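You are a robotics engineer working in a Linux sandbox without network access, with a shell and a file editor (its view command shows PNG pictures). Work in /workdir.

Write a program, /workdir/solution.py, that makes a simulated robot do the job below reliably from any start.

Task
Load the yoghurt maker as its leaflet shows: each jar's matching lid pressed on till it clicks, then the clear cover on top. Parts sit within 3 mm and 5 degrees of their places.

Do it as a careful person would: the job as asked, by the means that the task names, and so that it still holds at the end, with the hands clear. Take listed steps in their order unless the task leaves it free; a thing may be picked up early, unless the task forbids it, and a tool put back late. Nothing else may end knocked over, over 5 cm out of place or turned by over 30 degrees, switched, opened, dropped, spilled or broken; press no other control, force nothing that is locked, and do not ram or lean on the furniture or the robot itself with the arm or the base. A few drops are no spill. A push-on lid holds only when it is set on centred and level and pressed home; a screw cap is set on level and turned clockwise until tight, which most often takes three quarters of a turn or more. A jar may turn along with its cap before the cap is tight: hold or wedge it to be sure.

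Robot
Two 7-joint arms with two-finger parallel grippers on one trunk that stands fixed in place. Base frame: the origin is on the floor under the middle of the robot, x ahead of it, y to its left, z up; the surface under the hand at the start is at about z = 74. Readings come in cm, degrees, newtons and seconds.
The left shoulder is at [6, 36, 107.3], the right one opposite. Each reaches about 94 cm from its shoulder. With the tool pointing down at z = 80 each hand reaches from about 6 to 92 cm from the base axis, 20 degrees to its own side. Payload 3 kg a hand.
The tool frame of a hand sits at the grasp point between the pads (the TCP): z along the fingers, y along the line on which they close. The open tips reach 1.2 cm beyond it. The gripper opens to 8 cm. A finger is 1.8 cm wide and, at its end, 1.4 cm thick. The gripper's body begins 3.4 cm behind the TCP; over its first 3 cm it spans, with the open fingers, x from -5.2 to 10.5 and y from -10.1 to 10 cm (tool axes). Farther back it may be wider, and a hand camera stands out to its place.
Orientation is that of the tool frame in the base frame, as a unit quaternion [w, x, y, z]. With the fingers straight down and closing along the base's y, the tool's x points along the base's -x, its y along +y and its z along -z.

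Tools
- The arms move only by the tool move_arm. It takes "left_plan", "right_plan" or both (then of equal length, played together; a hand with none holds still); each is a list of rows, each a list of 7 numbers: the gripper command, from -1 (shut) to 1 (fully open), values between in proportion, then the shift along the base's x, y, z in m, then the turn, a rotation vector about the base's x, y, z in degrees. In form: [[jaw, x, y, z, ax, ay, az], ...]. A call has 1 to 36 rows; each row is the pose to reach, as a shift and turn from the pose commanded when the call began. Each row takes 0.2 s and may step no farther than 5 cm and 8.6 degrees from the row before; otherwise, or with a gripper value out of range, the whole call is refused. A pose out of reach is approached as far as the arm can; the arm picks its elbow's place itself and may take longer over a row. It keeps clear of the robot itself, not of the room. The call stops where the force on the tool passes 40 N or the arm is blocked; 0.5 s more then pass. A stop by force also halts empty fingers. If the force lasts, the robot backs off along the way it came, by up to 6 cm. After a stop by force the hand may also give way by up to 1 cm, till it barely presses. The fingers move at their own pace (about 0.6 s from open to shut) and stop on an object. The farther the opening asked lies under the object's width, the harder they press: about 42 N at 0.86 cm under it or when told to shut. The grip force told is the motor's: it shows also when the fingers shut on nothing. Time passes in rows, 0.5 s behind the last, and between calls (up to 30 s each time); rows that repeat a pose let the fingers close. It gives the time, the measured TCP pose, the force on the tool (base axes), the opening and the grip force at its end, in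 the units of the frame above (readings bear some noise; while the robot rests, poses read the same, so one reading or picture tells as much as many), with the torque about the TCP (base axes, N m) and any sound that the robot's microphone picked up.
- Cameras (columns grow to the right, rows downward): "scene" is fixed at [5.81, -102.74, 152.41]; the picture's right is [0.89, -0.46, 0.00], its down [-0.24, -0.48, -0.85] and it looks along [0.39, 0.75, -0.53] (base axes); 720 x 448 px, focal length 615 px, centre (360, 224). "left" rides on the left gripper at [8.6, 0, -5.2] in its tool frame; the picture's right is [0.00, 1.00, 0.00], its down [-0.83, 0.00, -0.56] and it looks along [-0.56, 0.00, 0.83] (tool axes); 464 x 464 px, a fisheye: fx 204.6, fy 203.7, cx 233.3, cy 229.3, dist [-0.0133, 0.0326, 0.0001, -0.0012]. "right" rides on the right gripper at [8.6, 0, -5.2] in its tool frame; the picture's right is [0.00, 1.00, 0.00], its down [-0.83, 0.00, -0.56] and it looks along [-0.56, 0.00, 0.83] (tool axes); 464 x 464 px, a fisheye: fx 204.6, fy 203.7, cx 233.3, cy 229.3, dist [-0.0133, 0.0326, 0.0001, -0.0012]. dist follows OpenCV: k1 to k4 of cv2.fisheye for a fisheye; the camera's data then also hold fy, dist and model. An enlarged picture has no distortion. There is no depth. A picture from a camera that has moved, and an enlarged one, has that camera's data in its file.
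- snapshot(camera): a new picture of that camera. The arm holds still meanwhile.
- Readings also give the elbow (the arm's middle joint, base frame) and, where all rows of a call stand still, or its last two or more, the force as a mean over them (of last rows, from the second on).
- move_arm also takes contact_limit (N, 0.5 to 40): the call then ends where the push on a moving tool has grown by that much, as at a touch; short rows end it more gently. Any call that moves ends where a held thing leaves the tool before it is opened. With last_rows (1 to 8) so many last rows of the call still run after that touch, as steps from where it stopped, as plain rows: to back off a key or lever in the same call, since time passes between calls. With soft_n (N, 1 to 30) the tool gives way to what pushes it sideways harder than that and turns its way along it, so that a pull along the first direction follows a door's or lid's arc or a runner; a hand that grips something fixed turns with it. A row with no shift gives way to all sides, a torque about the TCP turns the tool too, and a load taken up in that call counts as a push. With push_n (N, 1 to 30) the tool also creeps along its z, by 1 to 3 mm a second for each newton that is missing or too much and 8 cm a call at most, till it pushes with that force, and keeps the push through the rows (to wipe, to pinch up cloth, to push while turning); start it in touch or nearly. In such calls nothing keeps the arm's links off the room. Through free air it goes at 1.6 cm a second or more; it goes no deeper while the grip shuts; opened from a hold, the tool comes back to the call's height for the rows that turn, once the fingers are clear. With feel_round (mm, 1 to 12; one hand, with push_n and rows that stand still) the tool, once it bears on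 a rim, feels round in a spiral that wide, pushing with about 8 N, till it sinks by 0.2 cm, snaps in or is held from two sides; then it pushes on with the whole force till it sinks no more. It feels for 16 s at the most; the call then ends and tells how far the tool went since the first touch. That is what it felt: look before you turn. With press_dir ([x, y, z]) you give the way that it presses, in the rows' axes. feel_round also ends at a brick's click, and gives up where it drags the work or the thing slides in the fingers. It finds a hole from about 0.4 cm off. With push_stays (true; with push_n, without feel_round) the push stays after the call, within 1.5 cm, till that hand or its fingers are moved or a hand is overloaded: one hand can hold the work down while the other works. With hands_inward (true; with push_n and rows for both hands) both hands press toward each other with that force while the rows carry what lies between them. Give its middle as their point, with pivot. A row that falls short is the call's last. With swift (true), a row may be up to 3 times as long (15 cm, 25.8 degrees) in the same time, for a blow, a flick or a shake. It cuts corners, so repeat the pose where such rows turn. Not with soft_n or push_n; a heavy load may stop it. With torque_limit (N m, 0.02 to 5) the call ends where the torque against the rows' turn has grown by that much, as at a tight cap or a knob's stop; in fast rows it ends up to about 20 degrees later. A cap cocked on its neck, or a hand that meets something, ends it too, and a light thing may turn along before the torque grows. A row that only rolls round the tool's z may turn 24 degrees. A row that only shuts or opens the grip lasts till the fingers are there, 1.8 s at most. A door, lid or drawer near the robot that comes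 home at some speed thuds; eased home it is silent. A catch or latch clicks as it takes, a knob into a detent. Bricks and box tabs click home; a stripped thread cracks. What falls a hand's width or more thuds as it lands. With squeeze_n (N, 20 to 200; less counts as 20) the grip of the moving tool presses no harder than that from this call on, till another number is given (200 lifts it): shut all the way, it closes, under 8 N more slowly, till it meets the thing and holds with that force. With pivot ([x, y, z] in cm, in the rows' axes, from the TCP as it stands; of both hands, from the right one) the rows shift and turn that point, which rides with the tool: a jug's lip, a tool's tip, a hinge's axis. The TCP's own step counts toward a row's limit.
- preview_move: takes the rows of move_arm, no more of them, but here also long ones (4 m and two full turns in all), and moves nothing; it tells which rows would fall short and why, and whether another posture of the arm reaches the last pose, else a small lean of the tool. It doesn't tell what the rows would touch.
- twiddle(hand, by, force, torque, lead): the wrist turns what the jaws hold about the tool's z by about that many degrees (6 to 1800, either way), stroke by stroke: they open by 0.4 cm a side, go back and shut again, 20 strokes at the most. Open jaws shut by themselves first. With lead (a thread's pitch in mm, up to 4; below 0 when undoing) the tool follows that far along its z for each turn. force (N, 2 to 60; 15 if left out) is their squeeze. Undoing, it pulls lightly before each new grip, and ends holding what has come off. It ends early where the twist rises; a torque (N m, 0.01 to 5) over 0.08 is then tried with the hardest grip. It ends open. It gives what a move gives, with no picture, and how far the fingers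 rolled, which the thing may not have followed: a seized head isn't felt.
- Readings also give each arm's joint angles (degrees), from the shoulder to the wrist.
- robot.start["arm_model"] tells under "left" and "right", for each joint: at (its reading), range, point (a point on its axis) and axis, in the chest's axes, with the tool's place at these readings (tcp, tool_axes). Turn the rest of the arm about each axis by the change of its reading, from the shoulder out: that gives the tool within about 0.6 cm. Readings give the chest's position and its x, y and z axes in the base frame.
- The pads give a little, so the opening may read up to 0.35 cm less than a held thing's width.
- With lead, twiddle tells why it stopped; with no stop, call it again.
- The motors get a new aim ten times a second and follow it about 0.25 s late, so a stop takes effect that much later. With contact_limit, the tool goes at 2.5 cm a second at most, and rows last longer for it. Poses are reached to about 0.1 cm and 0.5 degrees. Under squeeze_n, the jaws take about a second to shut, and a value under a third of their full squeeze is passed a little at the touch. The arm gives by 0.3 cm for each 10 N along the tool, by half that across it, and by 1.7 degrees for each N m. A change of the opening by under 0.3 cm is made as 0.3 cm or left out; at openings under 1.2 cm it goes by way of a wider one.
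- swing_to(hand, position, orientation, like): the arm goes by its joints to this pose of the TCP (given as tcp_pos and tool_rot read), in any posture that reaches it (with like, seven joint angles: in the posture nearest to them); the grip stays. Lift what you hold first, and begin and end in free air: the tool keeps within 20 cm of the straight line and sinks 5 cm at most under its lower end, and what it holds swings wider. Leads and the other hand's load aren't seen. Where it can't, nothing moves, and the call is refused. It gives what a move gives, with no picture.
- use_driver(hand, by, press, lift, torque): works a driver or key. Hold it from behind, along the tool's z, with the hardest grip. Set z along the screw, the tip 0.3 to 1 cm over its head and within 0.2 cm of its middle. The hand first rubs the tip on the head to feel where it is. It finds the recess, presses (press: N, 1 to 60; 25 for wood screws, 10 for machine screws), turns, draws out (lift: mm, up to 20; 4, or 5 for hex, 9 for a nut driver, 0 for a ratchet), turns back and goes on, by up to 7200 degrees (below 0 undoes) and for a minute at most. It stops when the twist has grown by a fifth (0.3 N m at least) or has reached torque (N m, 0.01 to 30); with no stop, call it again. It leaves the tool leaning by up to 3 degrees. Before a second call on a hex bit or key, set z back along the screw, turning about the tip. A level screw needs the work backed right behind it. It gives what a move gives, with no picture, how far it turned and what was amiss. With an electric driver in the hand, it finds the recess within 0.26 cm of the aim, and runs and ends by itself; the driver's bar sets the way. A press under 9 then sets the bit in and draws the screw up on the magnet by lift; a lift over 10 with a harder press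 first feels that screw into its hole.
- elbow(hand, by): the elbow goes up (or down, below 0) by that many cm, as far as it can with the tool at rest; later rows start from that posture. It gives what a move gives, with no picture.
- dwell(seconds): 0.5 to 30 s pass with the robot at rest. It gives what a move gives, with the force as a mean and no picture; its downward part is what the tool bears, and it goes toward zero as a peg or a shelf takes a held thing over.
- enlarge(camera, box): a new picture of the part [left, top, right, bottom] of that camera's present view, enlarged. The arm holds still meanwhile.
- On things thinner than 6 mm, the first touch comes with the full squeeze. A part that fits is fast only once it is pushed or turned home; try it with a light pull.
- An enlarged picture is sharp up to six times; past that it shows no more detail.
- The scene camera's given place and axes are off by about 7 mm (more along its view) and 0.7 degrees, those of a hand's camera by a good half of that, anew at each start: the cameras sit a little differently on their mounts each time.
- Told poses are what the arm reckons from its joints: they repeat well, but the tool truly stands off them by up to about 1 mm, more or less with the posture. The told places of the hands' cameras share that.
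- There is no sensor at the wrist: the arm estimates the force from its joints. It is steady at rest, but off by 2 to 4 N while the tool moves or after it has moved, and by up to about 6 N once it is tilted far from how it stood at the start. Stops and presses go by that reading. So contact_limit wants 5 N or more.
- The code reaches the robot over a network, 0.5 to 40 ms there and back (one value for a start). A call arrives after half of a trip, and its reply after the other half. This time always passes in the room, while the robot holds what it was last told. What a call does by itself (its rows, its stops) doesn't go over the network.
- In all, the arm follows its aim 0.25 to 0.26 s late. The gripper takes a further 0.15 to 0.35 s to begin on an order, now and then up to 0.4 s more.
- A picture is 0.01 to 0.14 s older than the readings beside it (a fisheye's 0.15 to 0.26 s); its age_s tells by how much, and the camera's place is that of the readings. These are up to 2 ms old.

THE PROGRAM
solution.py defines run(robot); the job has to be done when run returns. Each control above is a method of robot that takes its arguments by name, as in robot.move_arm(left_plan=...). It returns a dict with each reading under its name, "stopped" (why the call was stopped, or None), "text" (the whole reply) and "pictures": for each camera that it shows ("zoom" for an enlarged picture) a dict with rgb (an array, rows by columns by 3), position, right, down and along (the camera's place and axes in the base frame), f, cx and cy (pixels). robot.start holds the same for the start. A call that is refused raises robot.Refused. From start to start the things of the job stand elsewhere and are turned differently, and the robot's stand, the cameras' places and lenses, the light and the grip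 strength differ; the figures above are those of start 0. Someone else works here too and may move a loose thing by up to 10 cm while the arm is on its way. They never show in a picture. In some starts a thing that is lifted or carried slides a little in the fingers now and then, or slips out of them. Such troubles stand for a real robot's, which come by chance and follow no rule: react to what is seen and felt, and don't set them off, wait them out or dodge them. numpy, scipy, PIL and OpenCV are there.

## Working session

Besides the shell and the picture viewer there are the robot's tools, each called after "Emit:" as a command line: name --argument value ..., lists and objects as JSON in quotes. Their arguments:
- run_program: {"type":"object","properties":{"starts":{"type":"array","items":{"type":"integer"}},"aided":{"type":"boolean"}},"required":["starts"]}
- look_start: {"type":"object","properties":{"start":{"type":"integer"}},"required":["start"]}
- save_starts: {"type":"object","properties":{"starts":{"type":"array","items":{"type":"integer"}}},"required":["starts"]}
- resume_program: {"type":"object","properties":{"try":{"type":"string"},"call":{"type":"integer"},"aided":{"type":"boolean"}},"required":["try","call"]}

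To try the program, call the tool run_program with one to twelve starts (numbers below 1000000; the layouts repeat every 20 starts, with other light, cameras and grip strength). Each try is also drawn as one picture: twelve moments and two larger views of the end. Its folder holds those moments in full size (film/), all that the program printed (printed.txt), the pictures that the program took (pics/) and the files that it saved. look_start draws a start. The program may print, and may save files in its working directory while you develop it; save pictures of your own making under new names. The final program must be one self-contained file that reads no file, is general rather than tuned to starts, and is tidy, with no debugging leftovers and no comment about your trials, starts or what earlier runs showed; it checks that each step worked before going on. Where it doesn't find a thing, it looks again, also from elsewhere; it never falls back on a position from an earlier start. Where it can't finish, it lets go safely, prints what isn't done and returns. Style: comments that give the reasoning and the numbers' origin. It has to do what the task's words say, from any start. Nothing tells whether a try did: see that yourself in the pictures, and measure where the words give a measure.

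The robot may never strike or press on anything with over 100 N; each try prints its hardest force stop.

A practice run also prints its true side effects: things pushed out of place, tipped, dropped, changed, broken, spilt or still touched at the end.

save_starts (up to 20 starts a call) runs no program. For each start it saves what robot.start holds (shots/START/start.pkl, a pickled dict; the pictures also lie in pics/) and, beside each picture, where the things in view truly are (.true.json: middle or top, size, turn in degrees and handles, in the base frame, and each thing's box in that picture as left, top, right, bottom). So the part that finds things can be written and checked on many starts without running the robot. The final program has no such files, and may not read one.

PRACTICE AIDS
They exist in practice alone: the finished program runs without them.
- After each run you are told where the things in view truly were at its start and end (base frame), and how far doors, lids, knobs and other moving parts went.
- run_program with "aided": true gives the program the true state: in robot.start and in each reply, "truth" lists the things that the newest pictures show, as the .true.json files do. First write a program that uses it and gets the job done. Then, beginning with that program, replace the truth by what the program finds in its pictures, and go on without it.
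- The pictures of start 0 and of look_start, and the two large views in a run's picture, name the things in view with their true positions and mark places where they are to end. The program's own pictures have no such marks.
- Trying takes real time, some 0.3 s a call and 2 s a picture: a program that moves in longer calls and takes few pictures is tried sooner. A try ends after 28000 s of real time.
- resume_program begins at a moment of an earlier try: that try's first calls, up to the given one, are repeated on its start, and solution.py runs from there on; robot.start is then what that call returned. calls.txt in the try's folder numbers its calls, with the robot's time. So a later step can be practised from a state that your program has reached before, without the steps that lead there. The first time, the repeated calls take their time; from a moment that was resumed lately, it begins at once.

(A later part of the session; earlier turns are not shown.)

View /workdir/dev/scene_0.png

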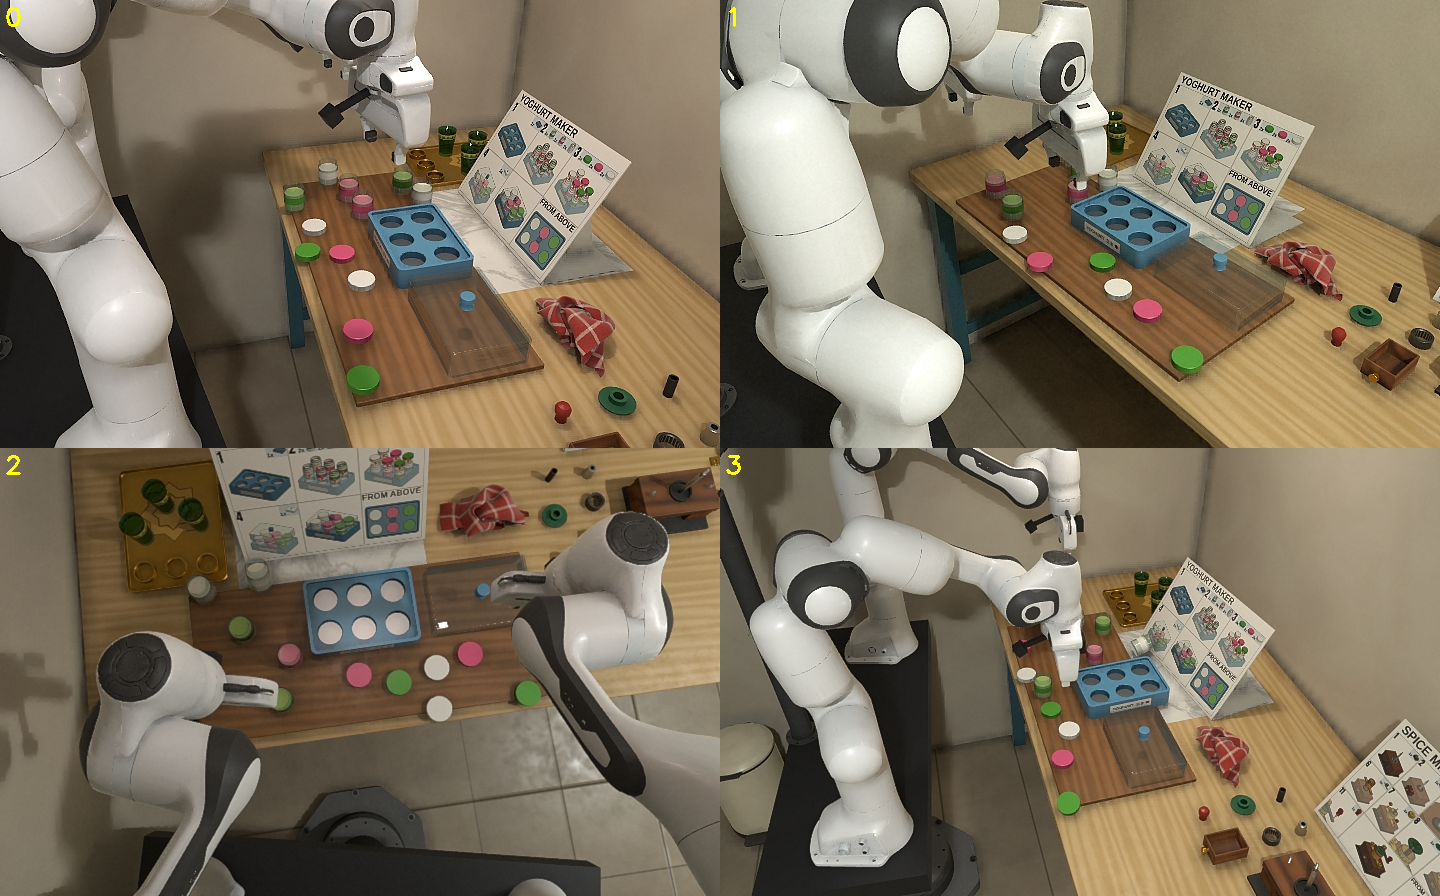

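View /workdir/dev/scene_4.png

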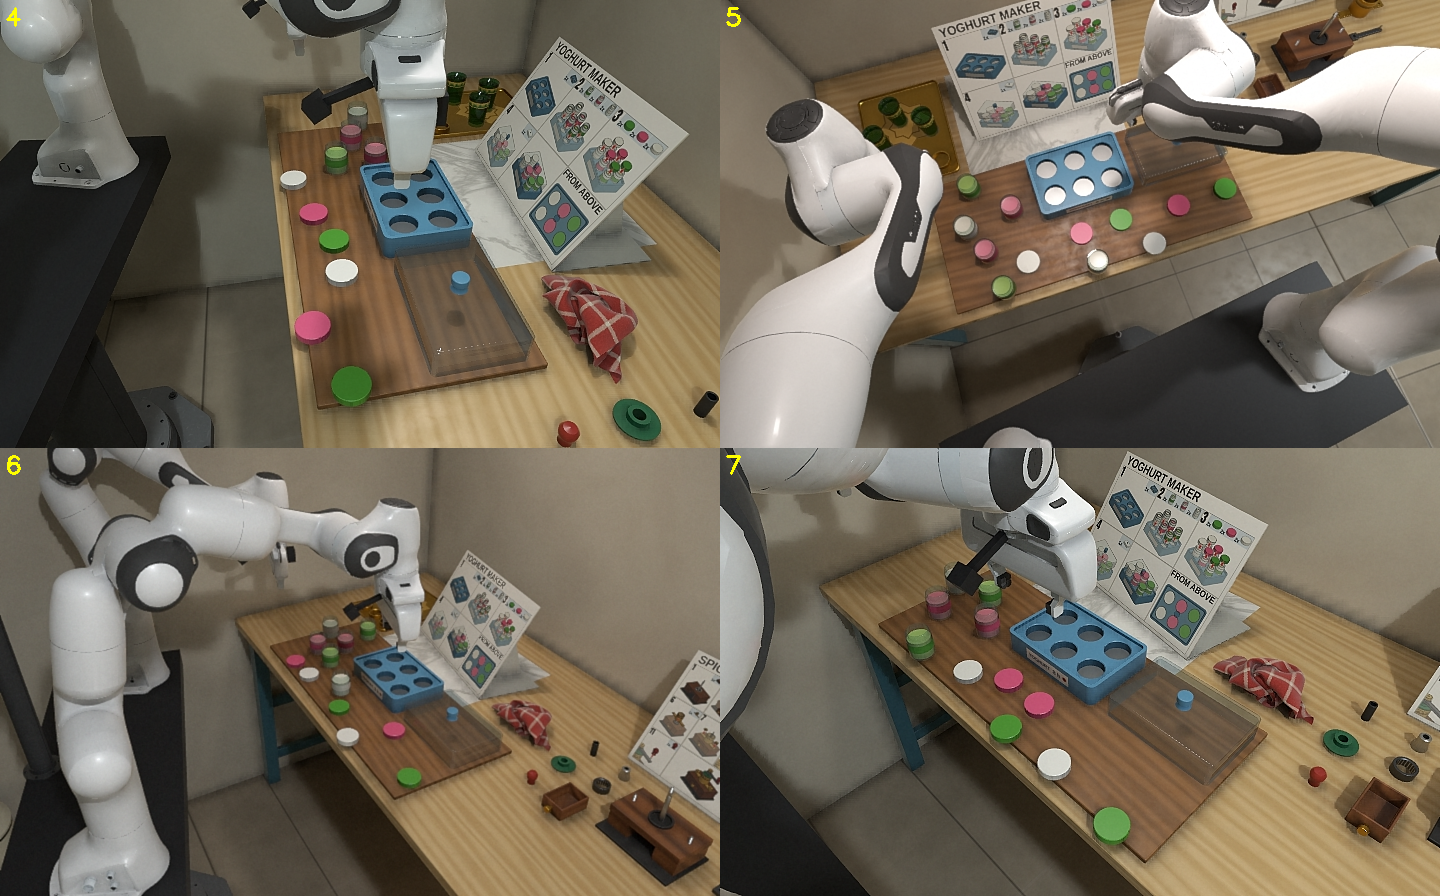

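View /workdir/dev/scene_12.png

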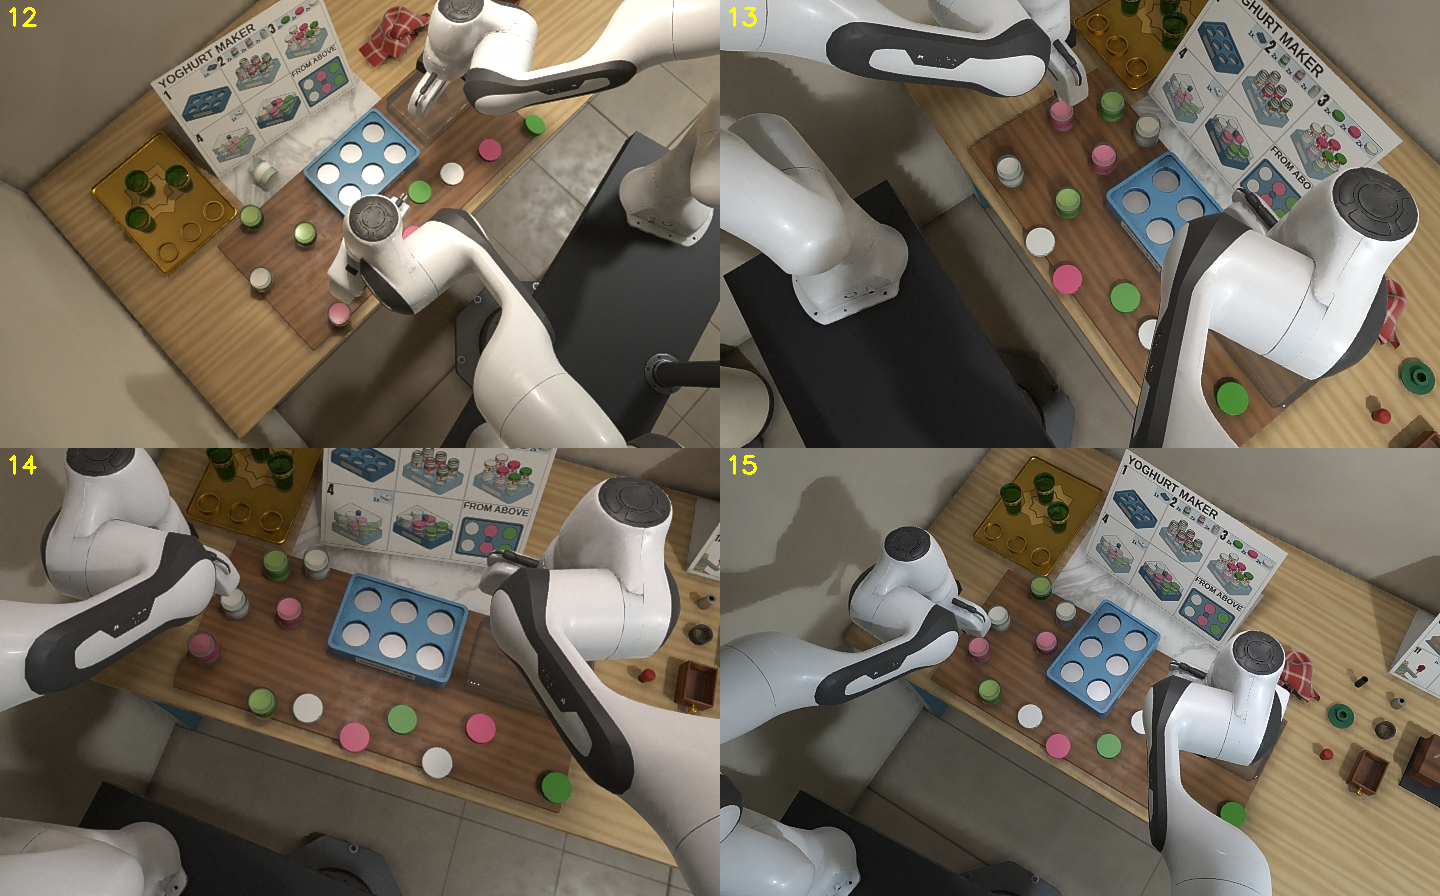

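View /workdir/dev/scene_16.png

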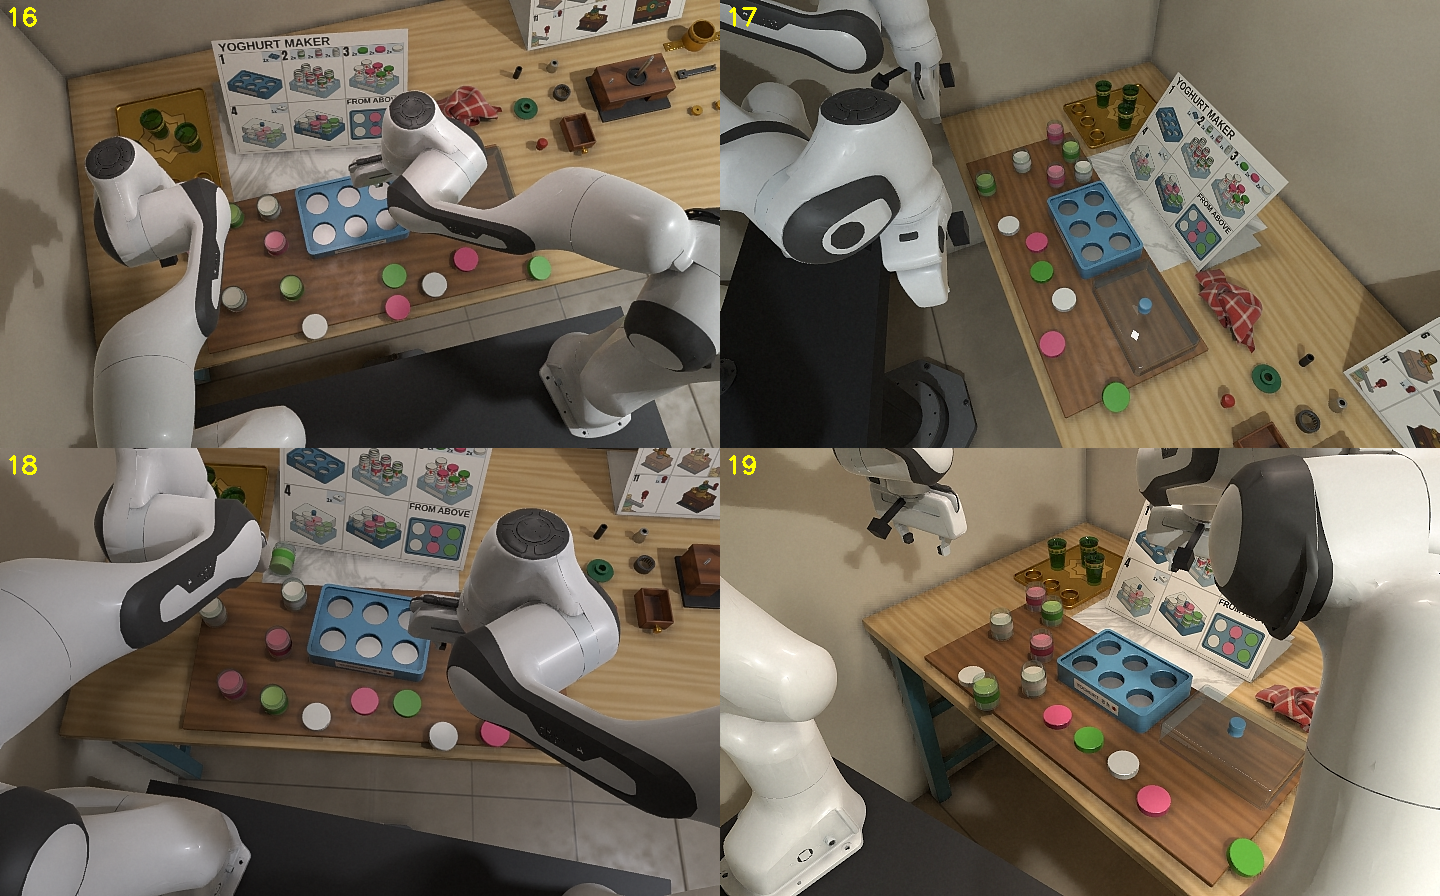

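Emit:
look_start --start 3

```text
time_s: 0.0
left_tcp_pos: [59.39, 26.6, 109.37]
left_tool_rot: [0.0, 0.0, 1.0, 0.0]
left_ft_force: [0.0, 0.0, 0.0]
left_torque: [0.0, 0.0, 0.0]
left_finger_gap: 8.0
left_gripper_force: 0.0
left_joint angles: [7.5, -1.9, 2.5, 117.4, 0.1, 64.5, 9.9]
left_elbow: [13.09, 34.68, 139.2]
right_tcp_pos: [50.81, -20.62, 103.75]
right_tool_rot: [0.001, 0.0, 1.0, 0.0]
right_ft_force: [0.0, 0.0, 0.0]
right_torque: [0.0, 0.0, 0.0]
right_finger_gap: 8.0
right_gripper_force: 0.0
right_joint angles: [13.4, -10.4, 5.4, 135.6, 1.2, 54.7, 18.0]
right_elbow: [8.1, -34.69, 139.91]
chest position: [-0.01, -0.0, 107.3]
chest axes: [[1.0, 0.0, 0.0], [0.0, 1.0, 0.0], [0.0, 0.0, 1.0]]
pictures: runs/002_start3/pics/000_scene.png, runs/002_start3/pics/000_right.png, runs/002_start3/pics/000_left.png
```

```bash
cd /workdir; cat > solution.py <<'E'
import numpy as np, pickle
def run(robot):
    s=robot.start
    print(s.keys())
    print(s.get('truth'))
    r=robot.enlarge(camera='scene',box=[470,30,700,280])
    print(r['text'], {k:{a:(b if a!='rgb' else b.shape) for a,b in p.items()} for k,p in r['pictures'].items()})
    r=robot.enlarge(camera='scene',box=[350,150,490,260])
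    r=robot.enlarge(camera='scene',box=[270,120,410,230])
    r=robot.enlarge(camera='scene',box=[390,250,550,390])
    r=robot.snapshot(camera='right')
    print(r['text'], {k:{a:(b if a!='rgb' else b.shape) for a,b in p.items()} for k,p in r['pictures'].items()})
    r=robot.enlarge(camera='right',box=[150,150,310,310])
    print(r['text'], {k:{a:(b if a!='rgb' else b.shape) for a,b in p.items()} for k,p in r['pictures'].items()})
    r=robot.move_arm(left_plan=[[1,0,0,-0.02,0,0,0],[1,0,0,-0.04,0,0,0]])
    print(r['text'], {k:{a:(b if a!='rgb' else b.shape) for a,b in p.items()} for k,p in r['pictures'].items()})
    print({k:v for k,v in r.items() if k not in('text','pictures','truth')})
    print(robot.preview_move(left_plan=[[1,0.4,0,-0.02,0,0,0]]))
E
```

```text
(no output)
```

Emit:
run_program --starts '[4]' --aided true

```text
start 4: the program ran to its end; ended at 1 s after 8 calls; force stops 0; side effects: none; picture: runs/003_start4/film.png
truly, at the start (base frame, cm): yoghurt maker middle [73.8, 12.4, 77.5], turned -82.0 degrees; white yoghurt jar middle [65.1, 48.7, 78.3], turned -166.0 degrees; white yoghurt jar middle [76.1, 29.7, 78.3], turned 103.0 degrees; pink yoghurt jar middle [63.0, 39.1, 78.3], turned 175.0 degrees; pink yoghurt jar middle [68.0, 30.5, 78.3], turned -82.0 degrees; green yoghurt jar middle [77.0, 40.4, 78.3], turned -58.0 degrees; green yoghurt jar middle [59.3, 29.2, 78.3], turned -82.0 degrees; clear cover middle [77.4, -13.6, 79.1], turned -82.0 degrees; white jar lid middle [59.4, -4.3, 75.8], turned -82.0 degrees; white jar lid middle [49.8, 24.8, 75.8], turned 170.0 degrees; pink jar lid middle [54.6, -15.9, 75.8], turned -168.0 degrees; pink jar lid middle [54.4, 12.5, 75.8], turned -163.0 degrees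; green jar lid middle [60.1, -26.6, 75.8], turned 46.0 degrees; green jar lid middle [58.3, 4.2, 75.8], turned -82.0 degrees; long wooden board middle [66.8, 11.4, 74.6], turned -82.0 degrees; crank knob middle [87.5, -35.2, 75.7], turned -82.0 degrees
truly, at the end (base frame, cm): yoghurt maker middle [73.8, 12.4, 77.5], turned -82.0 degrees; white yoghurt jar middle [65.1, 48.7, 78.3], turned -166.0 degrees; white yoghurt jar middle [76.1, 29.7, 78.3], turned 103.0 degrees; pink yoghurt jar middle [63.0, 39.1, 78.3], turned 175.0 degrees; pink yoghurt jar middle [68.0, 30.5, 78.3], turned -82.0 degrees; green yoghurt jar middle [77.0, 40.4, 78.3], turned -58.0 degrees; green yoghurt jar middle [59.3, 29.2, 78.3], turned -82.0 degrees; clear cover middle [77.4, -13.6, 79.1], turned -82.0 degrees; white jar lid middle [59.4, -4.3, 75.8], turned -82.0 degrees; white jar lid middle [49.8, 24.8, 75.8], turned 170.0 degrees; pink jar lid middle [54.6, -15.9, 75.8], turned -168.0 degrees; pink jar lid middle [54.4, 12.5, 75.8], turned -163.0 degrees; green jar lid middle [60.1, -26.6, 75.8], turned 46.0 degrees; green jar lid middle [58.3, 4.2, 75.8], turned -82.0 degrees; long wooden board middle [66.8, 11.4, 74.6], turned -82.0 degrees; crank knob middle [87.5, -35.2, 75.7], turned -82.0 degrees
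ll short: row 1 (row 1: the arm is stretched; short by 6.7 cm and 0.0 degrees; no clear posture reaches the last pose from here)', 'left hand would fall short': 'row 1 (row 1: the arm is stretched; short by 6.7 cm and 0.0 degrees; no clear posture reaches the last pose from here)', 'truth': [{'name': 'yoghurt maker', 'centre': [73.8, 12.4, 77.5], 'size': [24.0, 16.6, 4.7], 'yaw': -82.0, 'tilt': 0, 'foot_top_z': [75.2, 79.9]}, {'name': 'white yoghurt jar', 'centre': [65.1, 48.7, 78.3], 'size': [5.2, 5.2, 6.2], 'yaw': -166.0, 'tilt': 0, 'foot_top_z': [75.2, 81.4]}, {'name': 'white yoghurt jar', 'centre': [76.1, 29.7, 78.3], 'size': [5.2, 5.2, 6.2], 'yaw': 103.0, 'tilt': 0, 'foot_top_z': [75.2, 81.4]}, {'name': 'pink yoghurt jar', 'centre': [63.0, 39.1, 78.3], 'size': [5.2, 5.2, 6.2], 'yaw': 175.0, 'tilt': 0, 'foot_top_z': [75.2, 81.4]}, {'name': 'pink yoghurt jar', 'centre': [68.0, 30.5, 78.3], 'size': [5.2, 5.2, 6.2], 'yaw': -82.0, 'tilt': 0, 'foot_top_z': [75.2, 81.4]}, {'name': 'green yoghurt jar', 'centre': [77.0, 40.4, 78.3], 'size': [5.2, 5.2, 6.2], 'yaw': -58.0, 'tilt': 0, 'foot_top_z': [75.2, 81.4]}, {'name': 'green yoghurt jar', 'centre': [59.3, 29.2, 78.3], 'size': [5.2, 5.2, 6.2], 'yaw': -82.0, 'tilt': 0, 'foot_top_z': [75.2, 81.4]}, {'name': 'clear cover', 'centre': [77.4, -13.6, 79.1], 'size': [22.4, 15.0, 7.8], 'yaw': -82.0, 'tilt': 0, 'foot_top_z': [75.2, 83.0]}, {'name': 'white jar lid', 'centre': [59.4, -4.3, 75.8], 'size': [5.6, 5.6, 1.3], 'yaw': -82.0, 'tilt': 0, 'foot_top_z': [75.2, 76.5]}, {'name': 'white jar lid', 'centre': [49.8, 24.8, 75.8], 'size': [5.6, 5.6, 1.3], 'yaw': 170.0, 'tilt': 0, 'foot_top_z': [75.2, 76.5]}, {'name': 'pink jar lid', 'centre': [54.6, -15.9, 75.8], 'size': [5.6, 5.6, 1.3], 'yaw': -168.0, 'tilt': 0, 'foot_top_z': [75.2, 76.5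]}, {'name': 'pink jar lid', 'centre': [54.4, 12.5, 75.8], 'size': [5.6, 5.6, 1.3], 'yaw': -163.0, 'tilt': 0, 'foot_top_z': [75.2, 76.5]}, {'name': 'green jar lid', 'centre': [60.1, -26.6, 75.8], 'size': [5.6, 5.6, 1.3], 'yaw': 46.0, 'tilt': 0, 'foot_top_z': [75.2, 76.5]}, {'name': 'green jar lid', 'centre': [58.3, 4.2, 75.8], 'size': [5.6, 5.6, 1.3], 'yaw': -82.0, 'tilt': 0, 'foot_top_z': [75.2, 76.5]}, {'name': 'long wooden board', 'centre': [66.8, 11.4, 74.6], 'size': [77.0, 34.0, 1.2], 'yaw': -82.0, 'tilt': 0, 'foot_top_z': [74.0, 75.2]}, {'name': 'crank knob', 'centre': [87.5, -35.2, 75.7], 'size': [2.6, 2.6, 3.4], 'yaw': -82.0, 'tilt': 0, 'foot_top_z': [74.0, 77.3]}], 'pictures': {}}
```

```bash
cd /workdir; ls -R runs/003_start4 | head -50; cut -c1-900 runs/003_start4/printed.txt | grep -v "^\[{'name"; cat runs/003_start4/calls.txt
```

```text
runs/003_start4:
calls.txt
film
film.png
pics
printed.txt
solution.py

runs/003_start4/film:
00_0s.png
01_0s.png
02_0s.png
03_0s.png
04_0s.png
05_0s.png
06_1s.png
07_1s.png
08_1s.png
09_1s.png
10_1s.png
11_1s.png

runs/003_start4/pics:
000_left.json
000_left.png
000_right.json
000_right.png
000_scene.json
000_scene.png
001_zoom.json
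001_zoom.png
002_zoom.json
002_zoom.png
003_zoom.json
003_zoom.png
004_zoom.json
004_zoom.png
005_right.json
005_right.png
006_zoom.json
006_zoom.png
dict_keys(['stopped', 'text', 'time_s', 'left_tcp_pos', 'left_tool_rot', 'left_ft_force', 'left_torque', 'left_finger_gap', 'left_gripper_force', 'left_joint angles', 'left_elbow', 'right_tcp_pos', 'right_tool_rot', 'right_ft_force', 'right_torque', 'right_finger_gap', 'right_gripper_force', 'right_joint angles', 'right_elbow', 'chest position', 'chest axes', 'truth', 'pictures', 'arm_model'])
1.79 times; it has an f, cx and cy of its own {'zoom': {'position': array([ 59.34, -66.46, 137.41]), 'right': array([ 0.999 , -0.0447,  0.    ]), 'down': array([-0.0283, -0.6322, -0.7743]), 'along': array([ 0.0346,  0.7735, -0.6329]), 'f': 909.7, 'cx': 74.9, 'cy': 347.6, 'age_s': 0.064, 'rgb': (448, 720, 3)}}
taken {'right': {'position': array([ 57.77, -14.91, 110.74]), 'right': array([ 3.e-04,  1.e+00, -4.e-04]), 'down': array([ 8.278e-01, -1.000e-04,  5.610e-01]), 'along': array([ 5.610e-01, -5.000e-04, -8.278e-01]), 'f': 204.6, 'cx': 233.3, 'cy': 229.3, 'fy': 203.7, 'dist': array([-0.0133,  0.0326,  0.0001, -0.0012]), 'model': 'fisheye', 'age_s': 0.207, 'rgb': (464, 464, 3)}}
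2.57 times; it has an f, cx and cy of its own {'zoom': {'position': array([ 57.77, -14.91, 110.74]), 'right': array([ 3.e-04,  1.e+00, -4.e-04]), 'down': array([ 8.278e-01, -1.000e-04,  5.610e-01]), 'along': array([ 5.610e-01, -5.000e-04, -8.278e-01]), 'f': 525.8, 'cx': 242.4, 'cy': 229.6, 'age_s': 0.194, 'rgb': (464, 464, 3)}}
time_s: 1.1
left_tcp_pos: [52.83, 39.07, 96.8]
left_tool_rot: [0.0, -0.001, 1.0, 0.0]
left_ft_force: [2.2, -0.6, 1.2]
left_torque: [0.0, 0.28, 0.09]
left_finger_gap: 8.01
left_gripper_force: 0.1
left_joint angles: [-5.1, -4.8, 1.4, 140.9, 0.2, 43.8, -3.8]
left_elbow: [11.59, 36.31, 139.51]
right_tcp_pos: [66.51, -14.86, 105.64]
right_tool_rot: [0.0, 0.0, 1.0, 0.0]
right_ft_force: [-0.7, 0.6, 0.1]
right_torque: [-0.04, -0.06, 0.01]
right_finger_gap: 8.01
right_gripper_force: 0.0
right_joint angles: [15.1, 16.9, 4.7, 98.3, -1.5, 65.0, 20.2]
right_elbow: [22.3, -30.89, 135.12]
left joints allow a turn about the tool's z of: [200.0, -120.0]
chest position: [-0.02, -0.02, 107.3]
chest axes: [[1.0, 0.0, 0.0002], [0.0, 1.0, 0.0001], [-0.0002, -0.0001, 1.0]] {}
{'stopped': None, 'time_s': 1.1, 'left_tcp_pos': [52.83, 39.07, 96.8], 'left_tool_rot': [0.0, -0.001, 1.0, 0.0], 'left_ft_force': [2.2, -0.6, 1.2], 'left_torque': [0.0, 0.28, 0.09], 'left_finger_gap': 8.01, 'left_gripper_force': 0.1, 'left_joint angles': [-5.1, -4.8, 1.4, 140.9, 0.2, 43.8, -3.8], 'left_elbow': [11.59, 36.31, 139.51], 'right_tcp_pos': [66.51, -14.86, 105.64], 'right_tool_rot': [0.0, 0.0, 1.0, 0.0], 'right_ft_force': [-0.7, 0.6, 0.1], 'right_torque': [-0.04, -0.06, 0.01], 'right_finger_gap': 8.01, 'right_gripper_force': 0.0, 'right_joint angles': [15.1, 16.9, 4.7, 98.3, -1.5, 65.0, 20.2], 'right_elbow': [22.3, -30.89, 135.12], "left joints allow a turn about the tool's z of": [200.0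, -120.0], 'chest position': [-0.02, -0.02, 107.3], 'chest axes': [[1.0, 0.0, 0.0002], [0.0, 1.0, 0.0001], [-0.0002, -0.0001, 1.0]]}
{'stopped': None, 'text': 'left hand would fall short: row 1 (row 1: the arm is stretched; short by 6.7 cm and 0.0 degrees; no clear posture reaches the last pose from here)', 'left hand would fall short': 'row 1 (row 1: the arm is stretched; short by 6.7 cm and 0.0 degrees; no clear posture reaches the last pose from here)', 'truth': [{'name': 'yoghurt maker', 'centre': [73.8, 12.4, 77.5], 'size': [24.0, 16.6, 4.7], 'yaw': -82.0, 'tilt': 0, 'foot_top_z': [75.2, 79.9]}, {'name': 'white yoghurt jar', 'centre': [65.1, 48.7, 78.3], 'size': [5.2, 5.2, 6.2], 'yaw': -166.0, 'tilt': 0, 'foot_top_z': [75.2, 81.4]}, {'name': 'white yoghurt jar', 'centre': [76.1, 29.7, 78.3], 'size': [5.2, 5.2, 6.2], 'yaw': 103.0, 'tilt': 0, 'foot_top_z': [75.2, 81.4]}, {'name': 'pink yoghurt jar', 'centre': [63.0, 39.1, 78.3], 'size': [5.2, 5.2, 6.2], 'yaw': 175.0, 'tilt': 0, 'foot_top_z': [75.2, 81.4]}, {'name':
1 0.0 s enlarge
2 0.1 s enlarge
3 0.1 s enlarge
4 0.1 s enlarge
5 0.1 s snapshot
6 0.1 s enlarge
7 1.1 s move_arm
8 1.1 s preview_move
```

View /workdir/runs/002_start3/pics/000_scene.png

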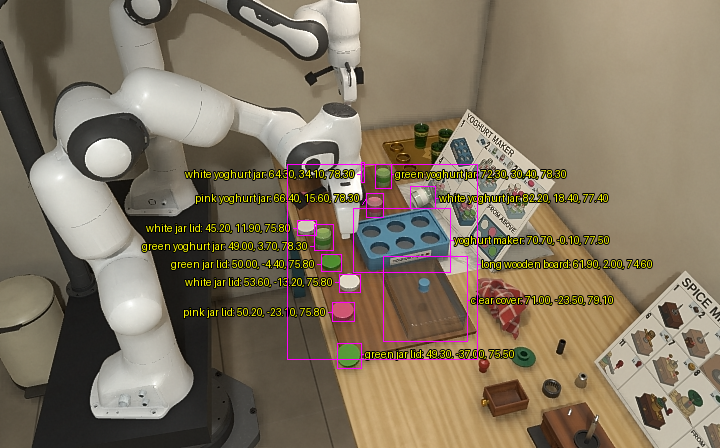

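```bash
cd /workdir; python3 -c "
import cv2,numpy as np
p='runs/003_start4/pics/'
I=[cv2.imread(p+f'00{i}_zoom.png') for i in (1,2,3,4)]
cv2.imwrite('dev/a.png',np.vstack([np.hstack(I[:2]),np.hstack(I[2:])]))
I=[cv2.imread(p+f) for f in ('005_right.png','006_zoom.png','000_left.png')]
cv2.imwrite('dev/b.png',np.hstack(I))
"
```

```text
(no output)
```

View /workdir/dev/a.png

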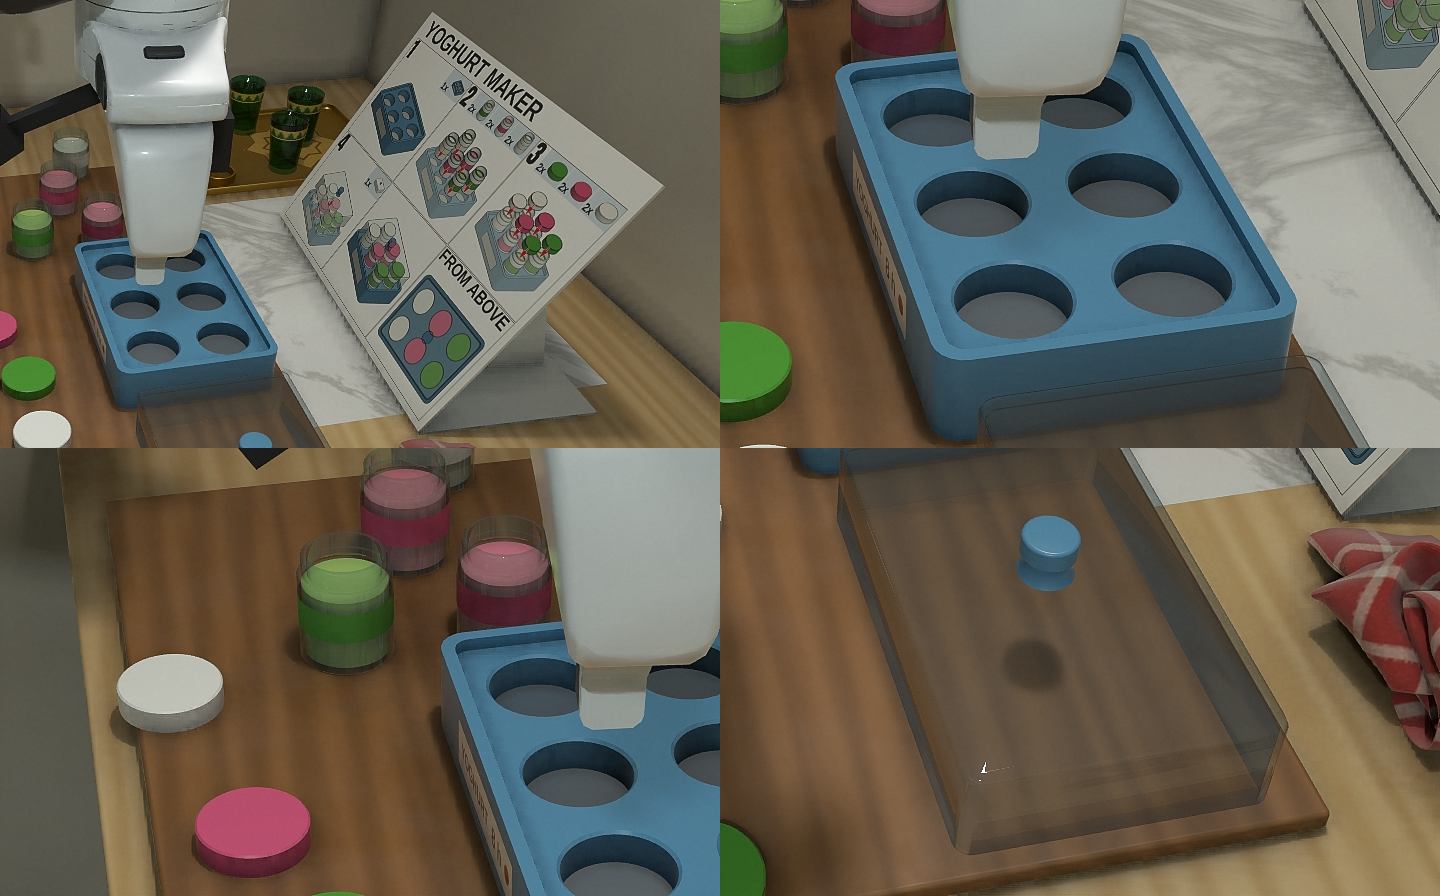

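View /workdir/dev/b.png

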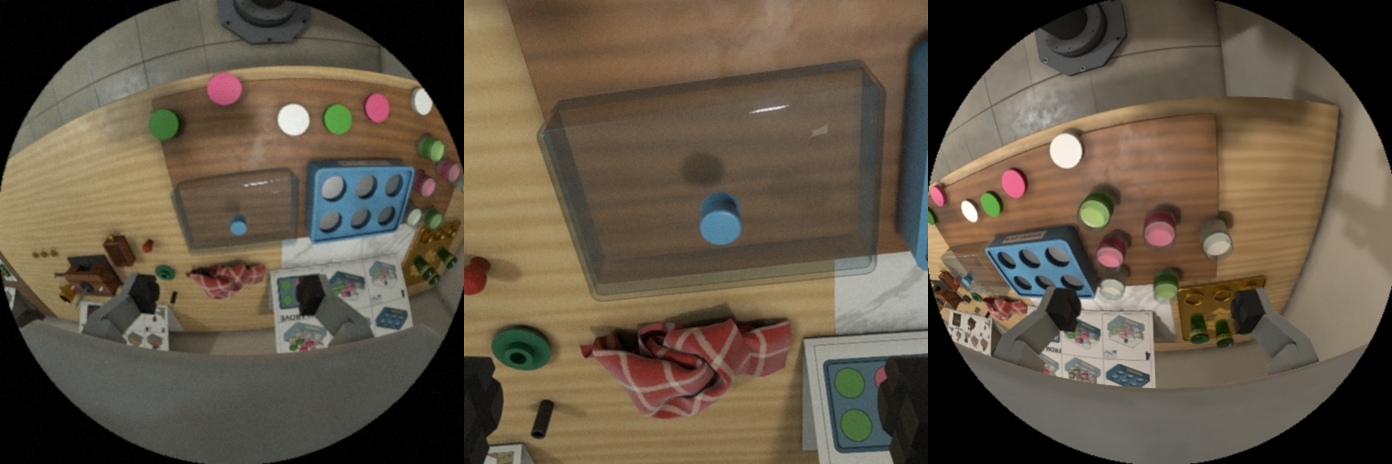

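```bash
cd /workdir; cat > solution.py <<'E'
import numpy as np, pickle
def run(robot):
    r=robot.enlarge(camera='scene',box=[205,25,415,160])
    r=robot.enlarge(camera='scene',box=[210,40,350,105])
    r=robot.enlarge(camera='scene',box=[280,40,420,105])
    r=robot.enlarge(camera='scene',box=[215,95,355,160])
E
```

```text
(no output)
```

Emit:
run_program --starts '[16]'

```text
start 16: the program ran to its end; ended at 0 s after 4 calls; force stops 0; side effects: none; picture: runs/004_start16/film.png
truly, at the start (base frame, cm): yoghurt maker middle [51.1, 5.4, 77.5], turned -90.0 degrees; white yoghurt jar middle [37.5, 35.6, 78.3], turned 46.0 degrees; white yoghurt jar middle [56.8, 24.1, 78.3], turned -90.0 degrees; pink yoghurt jar middle [51.3, 42.1, 78.3], turned 143.0 degrees; pink yoghurt jar middle [48.0, 24.1, 78.3], turned -90.0 degrees; green yoghurt jar middle [56.8, 32.9, 78.3], turned -90.0 degrees; green yoghurt jar middle [37.0, 22.6, 78.3], turned -146.0 degrees; clear cover middle [51.1, -20.8, 79.1], turned -90.0 degrees; white jar lid middle [30.5, -9.0, 75.8], turned 44.0 degrees; white jar lid middle [27.5, 19.5, 75.8], turned 103.0 degrees; pink jar lid middle [34.6, -17.6, 75.8], turned -90.0 degrees; pink jar lid middle [27.4, 0.4, 75.8], turned -1.0 degrees; green jar lid middle [28.7, -33.5, 75.5], turned 79.0 degrees; green jar lid middle [34.6, -0.6, 75.8], turned -90.0 degrees; long wooden board middle [44.1, 5.4, 74.6], turned -90.0 degrees; yoghurt maker leaflet middle [79.4, 7.2, 87.3], turned -100.0 degrees
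truly, at the end (base frame, cm): yoghurt maker middle [51.1, 5.4, 77.5], turned -90.0 degrees; white yoghurt jar middle [37.5, 35.6, 78.3], turned 46.0 degrees; white yoghurt jar middle [56.8, 24.1, 78.3], turned -90.0 degrees; pink yoghurt jar middle [51.3, 42.1, 78.3], turned 143.0 degrees; pink yoghurt jar middle [48.0, 24.1, 78.3], turned -90.0 degrees; green yoghurt jar middle [56.8, 32.9, 78.3], turned -90.0 degrees; green yoghurt jar middle [37.0, 22.6, 78.3], turned -146.0 degrees; clear cover middle [51.1, -20.8, 79.1], turned -90.0 degrees; white jar lid middle [30.5, -9.0, 75.8], turned 44.0 degrees; white jar lid middle [27.5, 19.5, 75.8], turned 103.0 degrees; pink jar lid middle [34.6, -17.6, 75.8], turned -90.0 degrees; pink jar lid middle [27.4, 0.4, 75.8], turned -1.0 degrees; green jar lid middle [28.7, -33.5, 75.5], turned 79.0 degrees; green jar lid middle [34.6, -0.6, 75.8], turned -90.0 degrees; long wooden board middle [44.1, 5.4, 74.6], turned -90.0 degrees; yoghurt maker leaflet middle [79.4, 7.2, 87.3], turned -100.0 degrees
```

```bash
cd /workdir; python3 -c "
import cv2,numpy as np,glob
p=sorted(glob.glob('runs/*_start16'))[-1]+'/pics/'
I=[cv2.imread(p+f'00{i}_zoom.png') for i in (1,2,3,4)]
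cv2.imwrite('dev/a.png',np.vstack([np.hstack(I[:2]),np.hstack(I[2:])]))
"
```

```text
(no output)
```

View /workdir/dev/a.png

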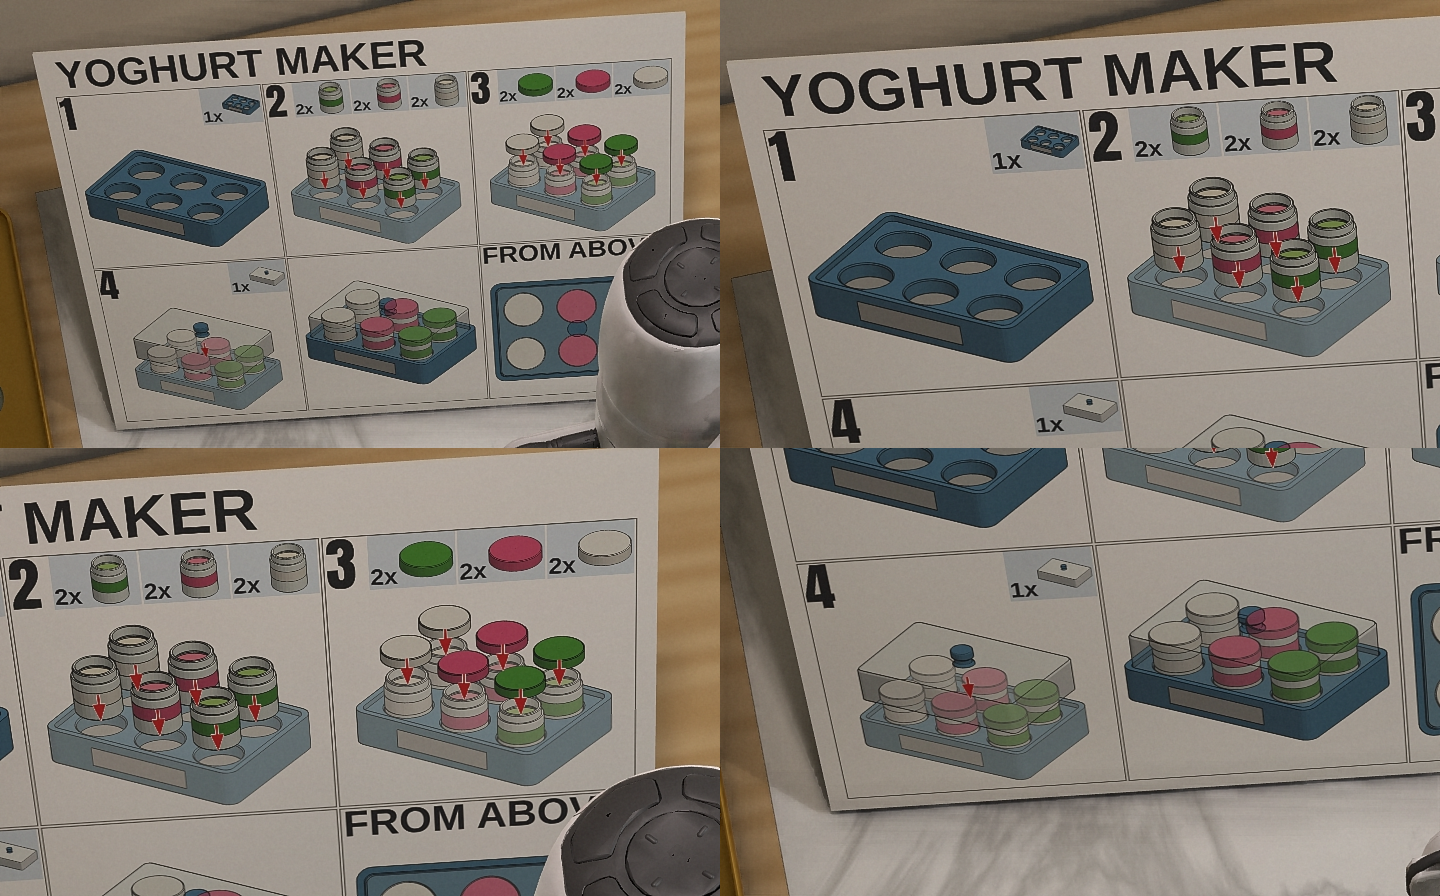

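```bash
cd /workdir; cat > dev/base.py <<'E'
import numpy as np, cv2, pickle
from scipy.spatial.transform import Rotation as Rot
R0=np.diag([-1.,1,-1])
def ori(yaw,tilt=0,roll=0):
    return Rot.from_euler('ZYX',[yaw,-tilt,roll],degrees=True).as_matrix()@R0
class B:
    def __init__(s,robot):
        s.r=robot; s.last=robot.start; s.jaw={'left':1,'right':1}; s.pics=[]; s.truth=robot.start.get('truth')
    def call(s,name,**k):
        r=getattr(s.r,name)(**k)
        if 'left_tcp_pos' in r: s.last=r
        if r.get('truth'): s.truth=r['truth']
        return r
    def pose(s,h):
        q=s.last[h+'_tool_rot']
        return np.array(s.last[h+'_tcp_pos'],float),Rot.from_quat([*q[1:],q[0]]).as_matrix()
    def go(s,h,p,R=None,jaw=None,step=4.0,hold=1,**k):
        if jaw is not None: s.jaw[h]=jaw
        p0,Rc=s.pose(h)
        if R is None: R=Rc
        d=np.array(p,float)-p0; rv=Rot.from_matrix(R@Rc.T).as_rotvec(degrees=True)
        n=int(max(1,np.ceil(np.linalg.norm(d)/step),np.ceil(np.linalg.norm(rv)/8)))
        rows=[[s.jaw[h],*(d*i/n/100),*(rv*i/n)] for i in range(1,n+1)]
        rows+=[rows[-1]]*hold
        r=s.call('move_arm',**{h+'_plan':[[float(x) for x in w] for w in rows]},**k)
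        if r['stopped']: print('stopped',r['stopped'])
        return r
    def keep(s,r,tag):
        for c,p in r['pictures'].items():
            s.pics.append(dict(p,tag=tag,cam=c,state={k:v for k,v in s.last.items() if k not in('pictures','text','truth')}))
    def snap(s,c,tag=''):
        r=s.call('snapshot',camera=c); s.keep(r,tag); return r
    def zoom(s,c,box,tag=''):
        r=s.call('enlarge',camera=c,box=[int(x) for x in box]); s.keep(r,tag); return r
    def fish_px(s,h,P):
        p,R=s.pose(h); c=p+R@[8.6,0,-5.2]
        A=R@np.array([[0,1,0],[-.827,0,-.562],[-.562,0,.827]]).T
        v=A.T@(np.array(P)-c); th=np.arctan2(np.hypot(*v[:2]),v[2])
        th=th*(1-.0133*th**2+.0326*th**4)
        return np.array([233.3,229.3])+204.3*th*v[:2]/np.hypot(*v[:2])
    def zoom_at(s,h,P,half,tag=''):
        u=s.fish_px(h,P)
        return s.zoom(h,[max(0,u[0]-half),max(0,u[1]-half),min(464,u[0]+half),min(464,u[1]+half)],tag)
    def scene_at(s,P,half,tag=''):
        c=s.r.start['pictures']['scene']; v=np.array(P)-c['position']
        u=np.array([c['cx'],c['cy']])+c['f']*np.array([v@c['right'],v@c['down']])/(v@c['along'])
        return s.zoom('scene',[max(0,u[0]-half*1.6),max(0,u[1]-half),min(720,u[0]+half*1.6),min(448,u[1]+half)],tag)
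    def save(s): pickle.dump(s.pics,open('pics.pkl','wb'))
    def find(s,name): return [t for t in s.truth if t['name']==name]
E
cat dev/base.py > solution.py; cat >> solution.py <<'E'
def run(robot):
    b=B(robot)
    M=np.array([73.8,12.4,79.4])
    # hand shape seen from the scene camera
    b.go('right',[55,-40,112])
    b.go('left',[62,5,100],ori(0)); b.scene_at([60,5,108],70,'hand0')
    b.go('left',[62,5,100],ori(-90)); b.scene_at([62,5,108],70,'hand-90')
    b.go('left',[62,5,100],ori(0,0),jaw=-1,hold=5); b.scene_at([60,5,103],38,'hand0shut')
    b.go('left',[62,5,100],ori(90,0),jaw=1,hold=5); b.scene_at([62,5,103],38,'hand90')
    for yaw,tilt,h,off in [(0,0,14,0),(-60,0,14,0),(-120,0,14,0),(-120,0,22,0),(60,0,14,0),(110,0,14,0),(0,-20,14,0),(0,15,20,0),(0,0,8,0)]:
        R=ori(yaw,tilt)
        f=np.array([np.cos(np.radians(yaw)),np.sin(np.radians(yaw)),0])
        r=b.go('left',M+[0,0,h]+2*f,R,hold=2)
        print(yaw,tilt,r['left_tcp_pos'],r['left_joint angles'],r['left_ft_force'],r['time_s'])
        b.snap('left','cal'); b.zoom_at('left',M,110,'calz')
    for P in ([59.3,29.2,79],[54.4,12.5,76]):
        b.go('left',[P[0],P[1],92],ori(0))
        b.go('left',[P[0],P[1],P[2]+8],ori(0),hold=2); b.snap('left','obj'); b.zoom_at('left',P,50,'objz')
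        b.go('left',[P[0]+5,P[1],92],ori(0),hold=2); b.zoom_at('left',P,40,'objz')
    b.save()
E
```

```text
(no output)
```

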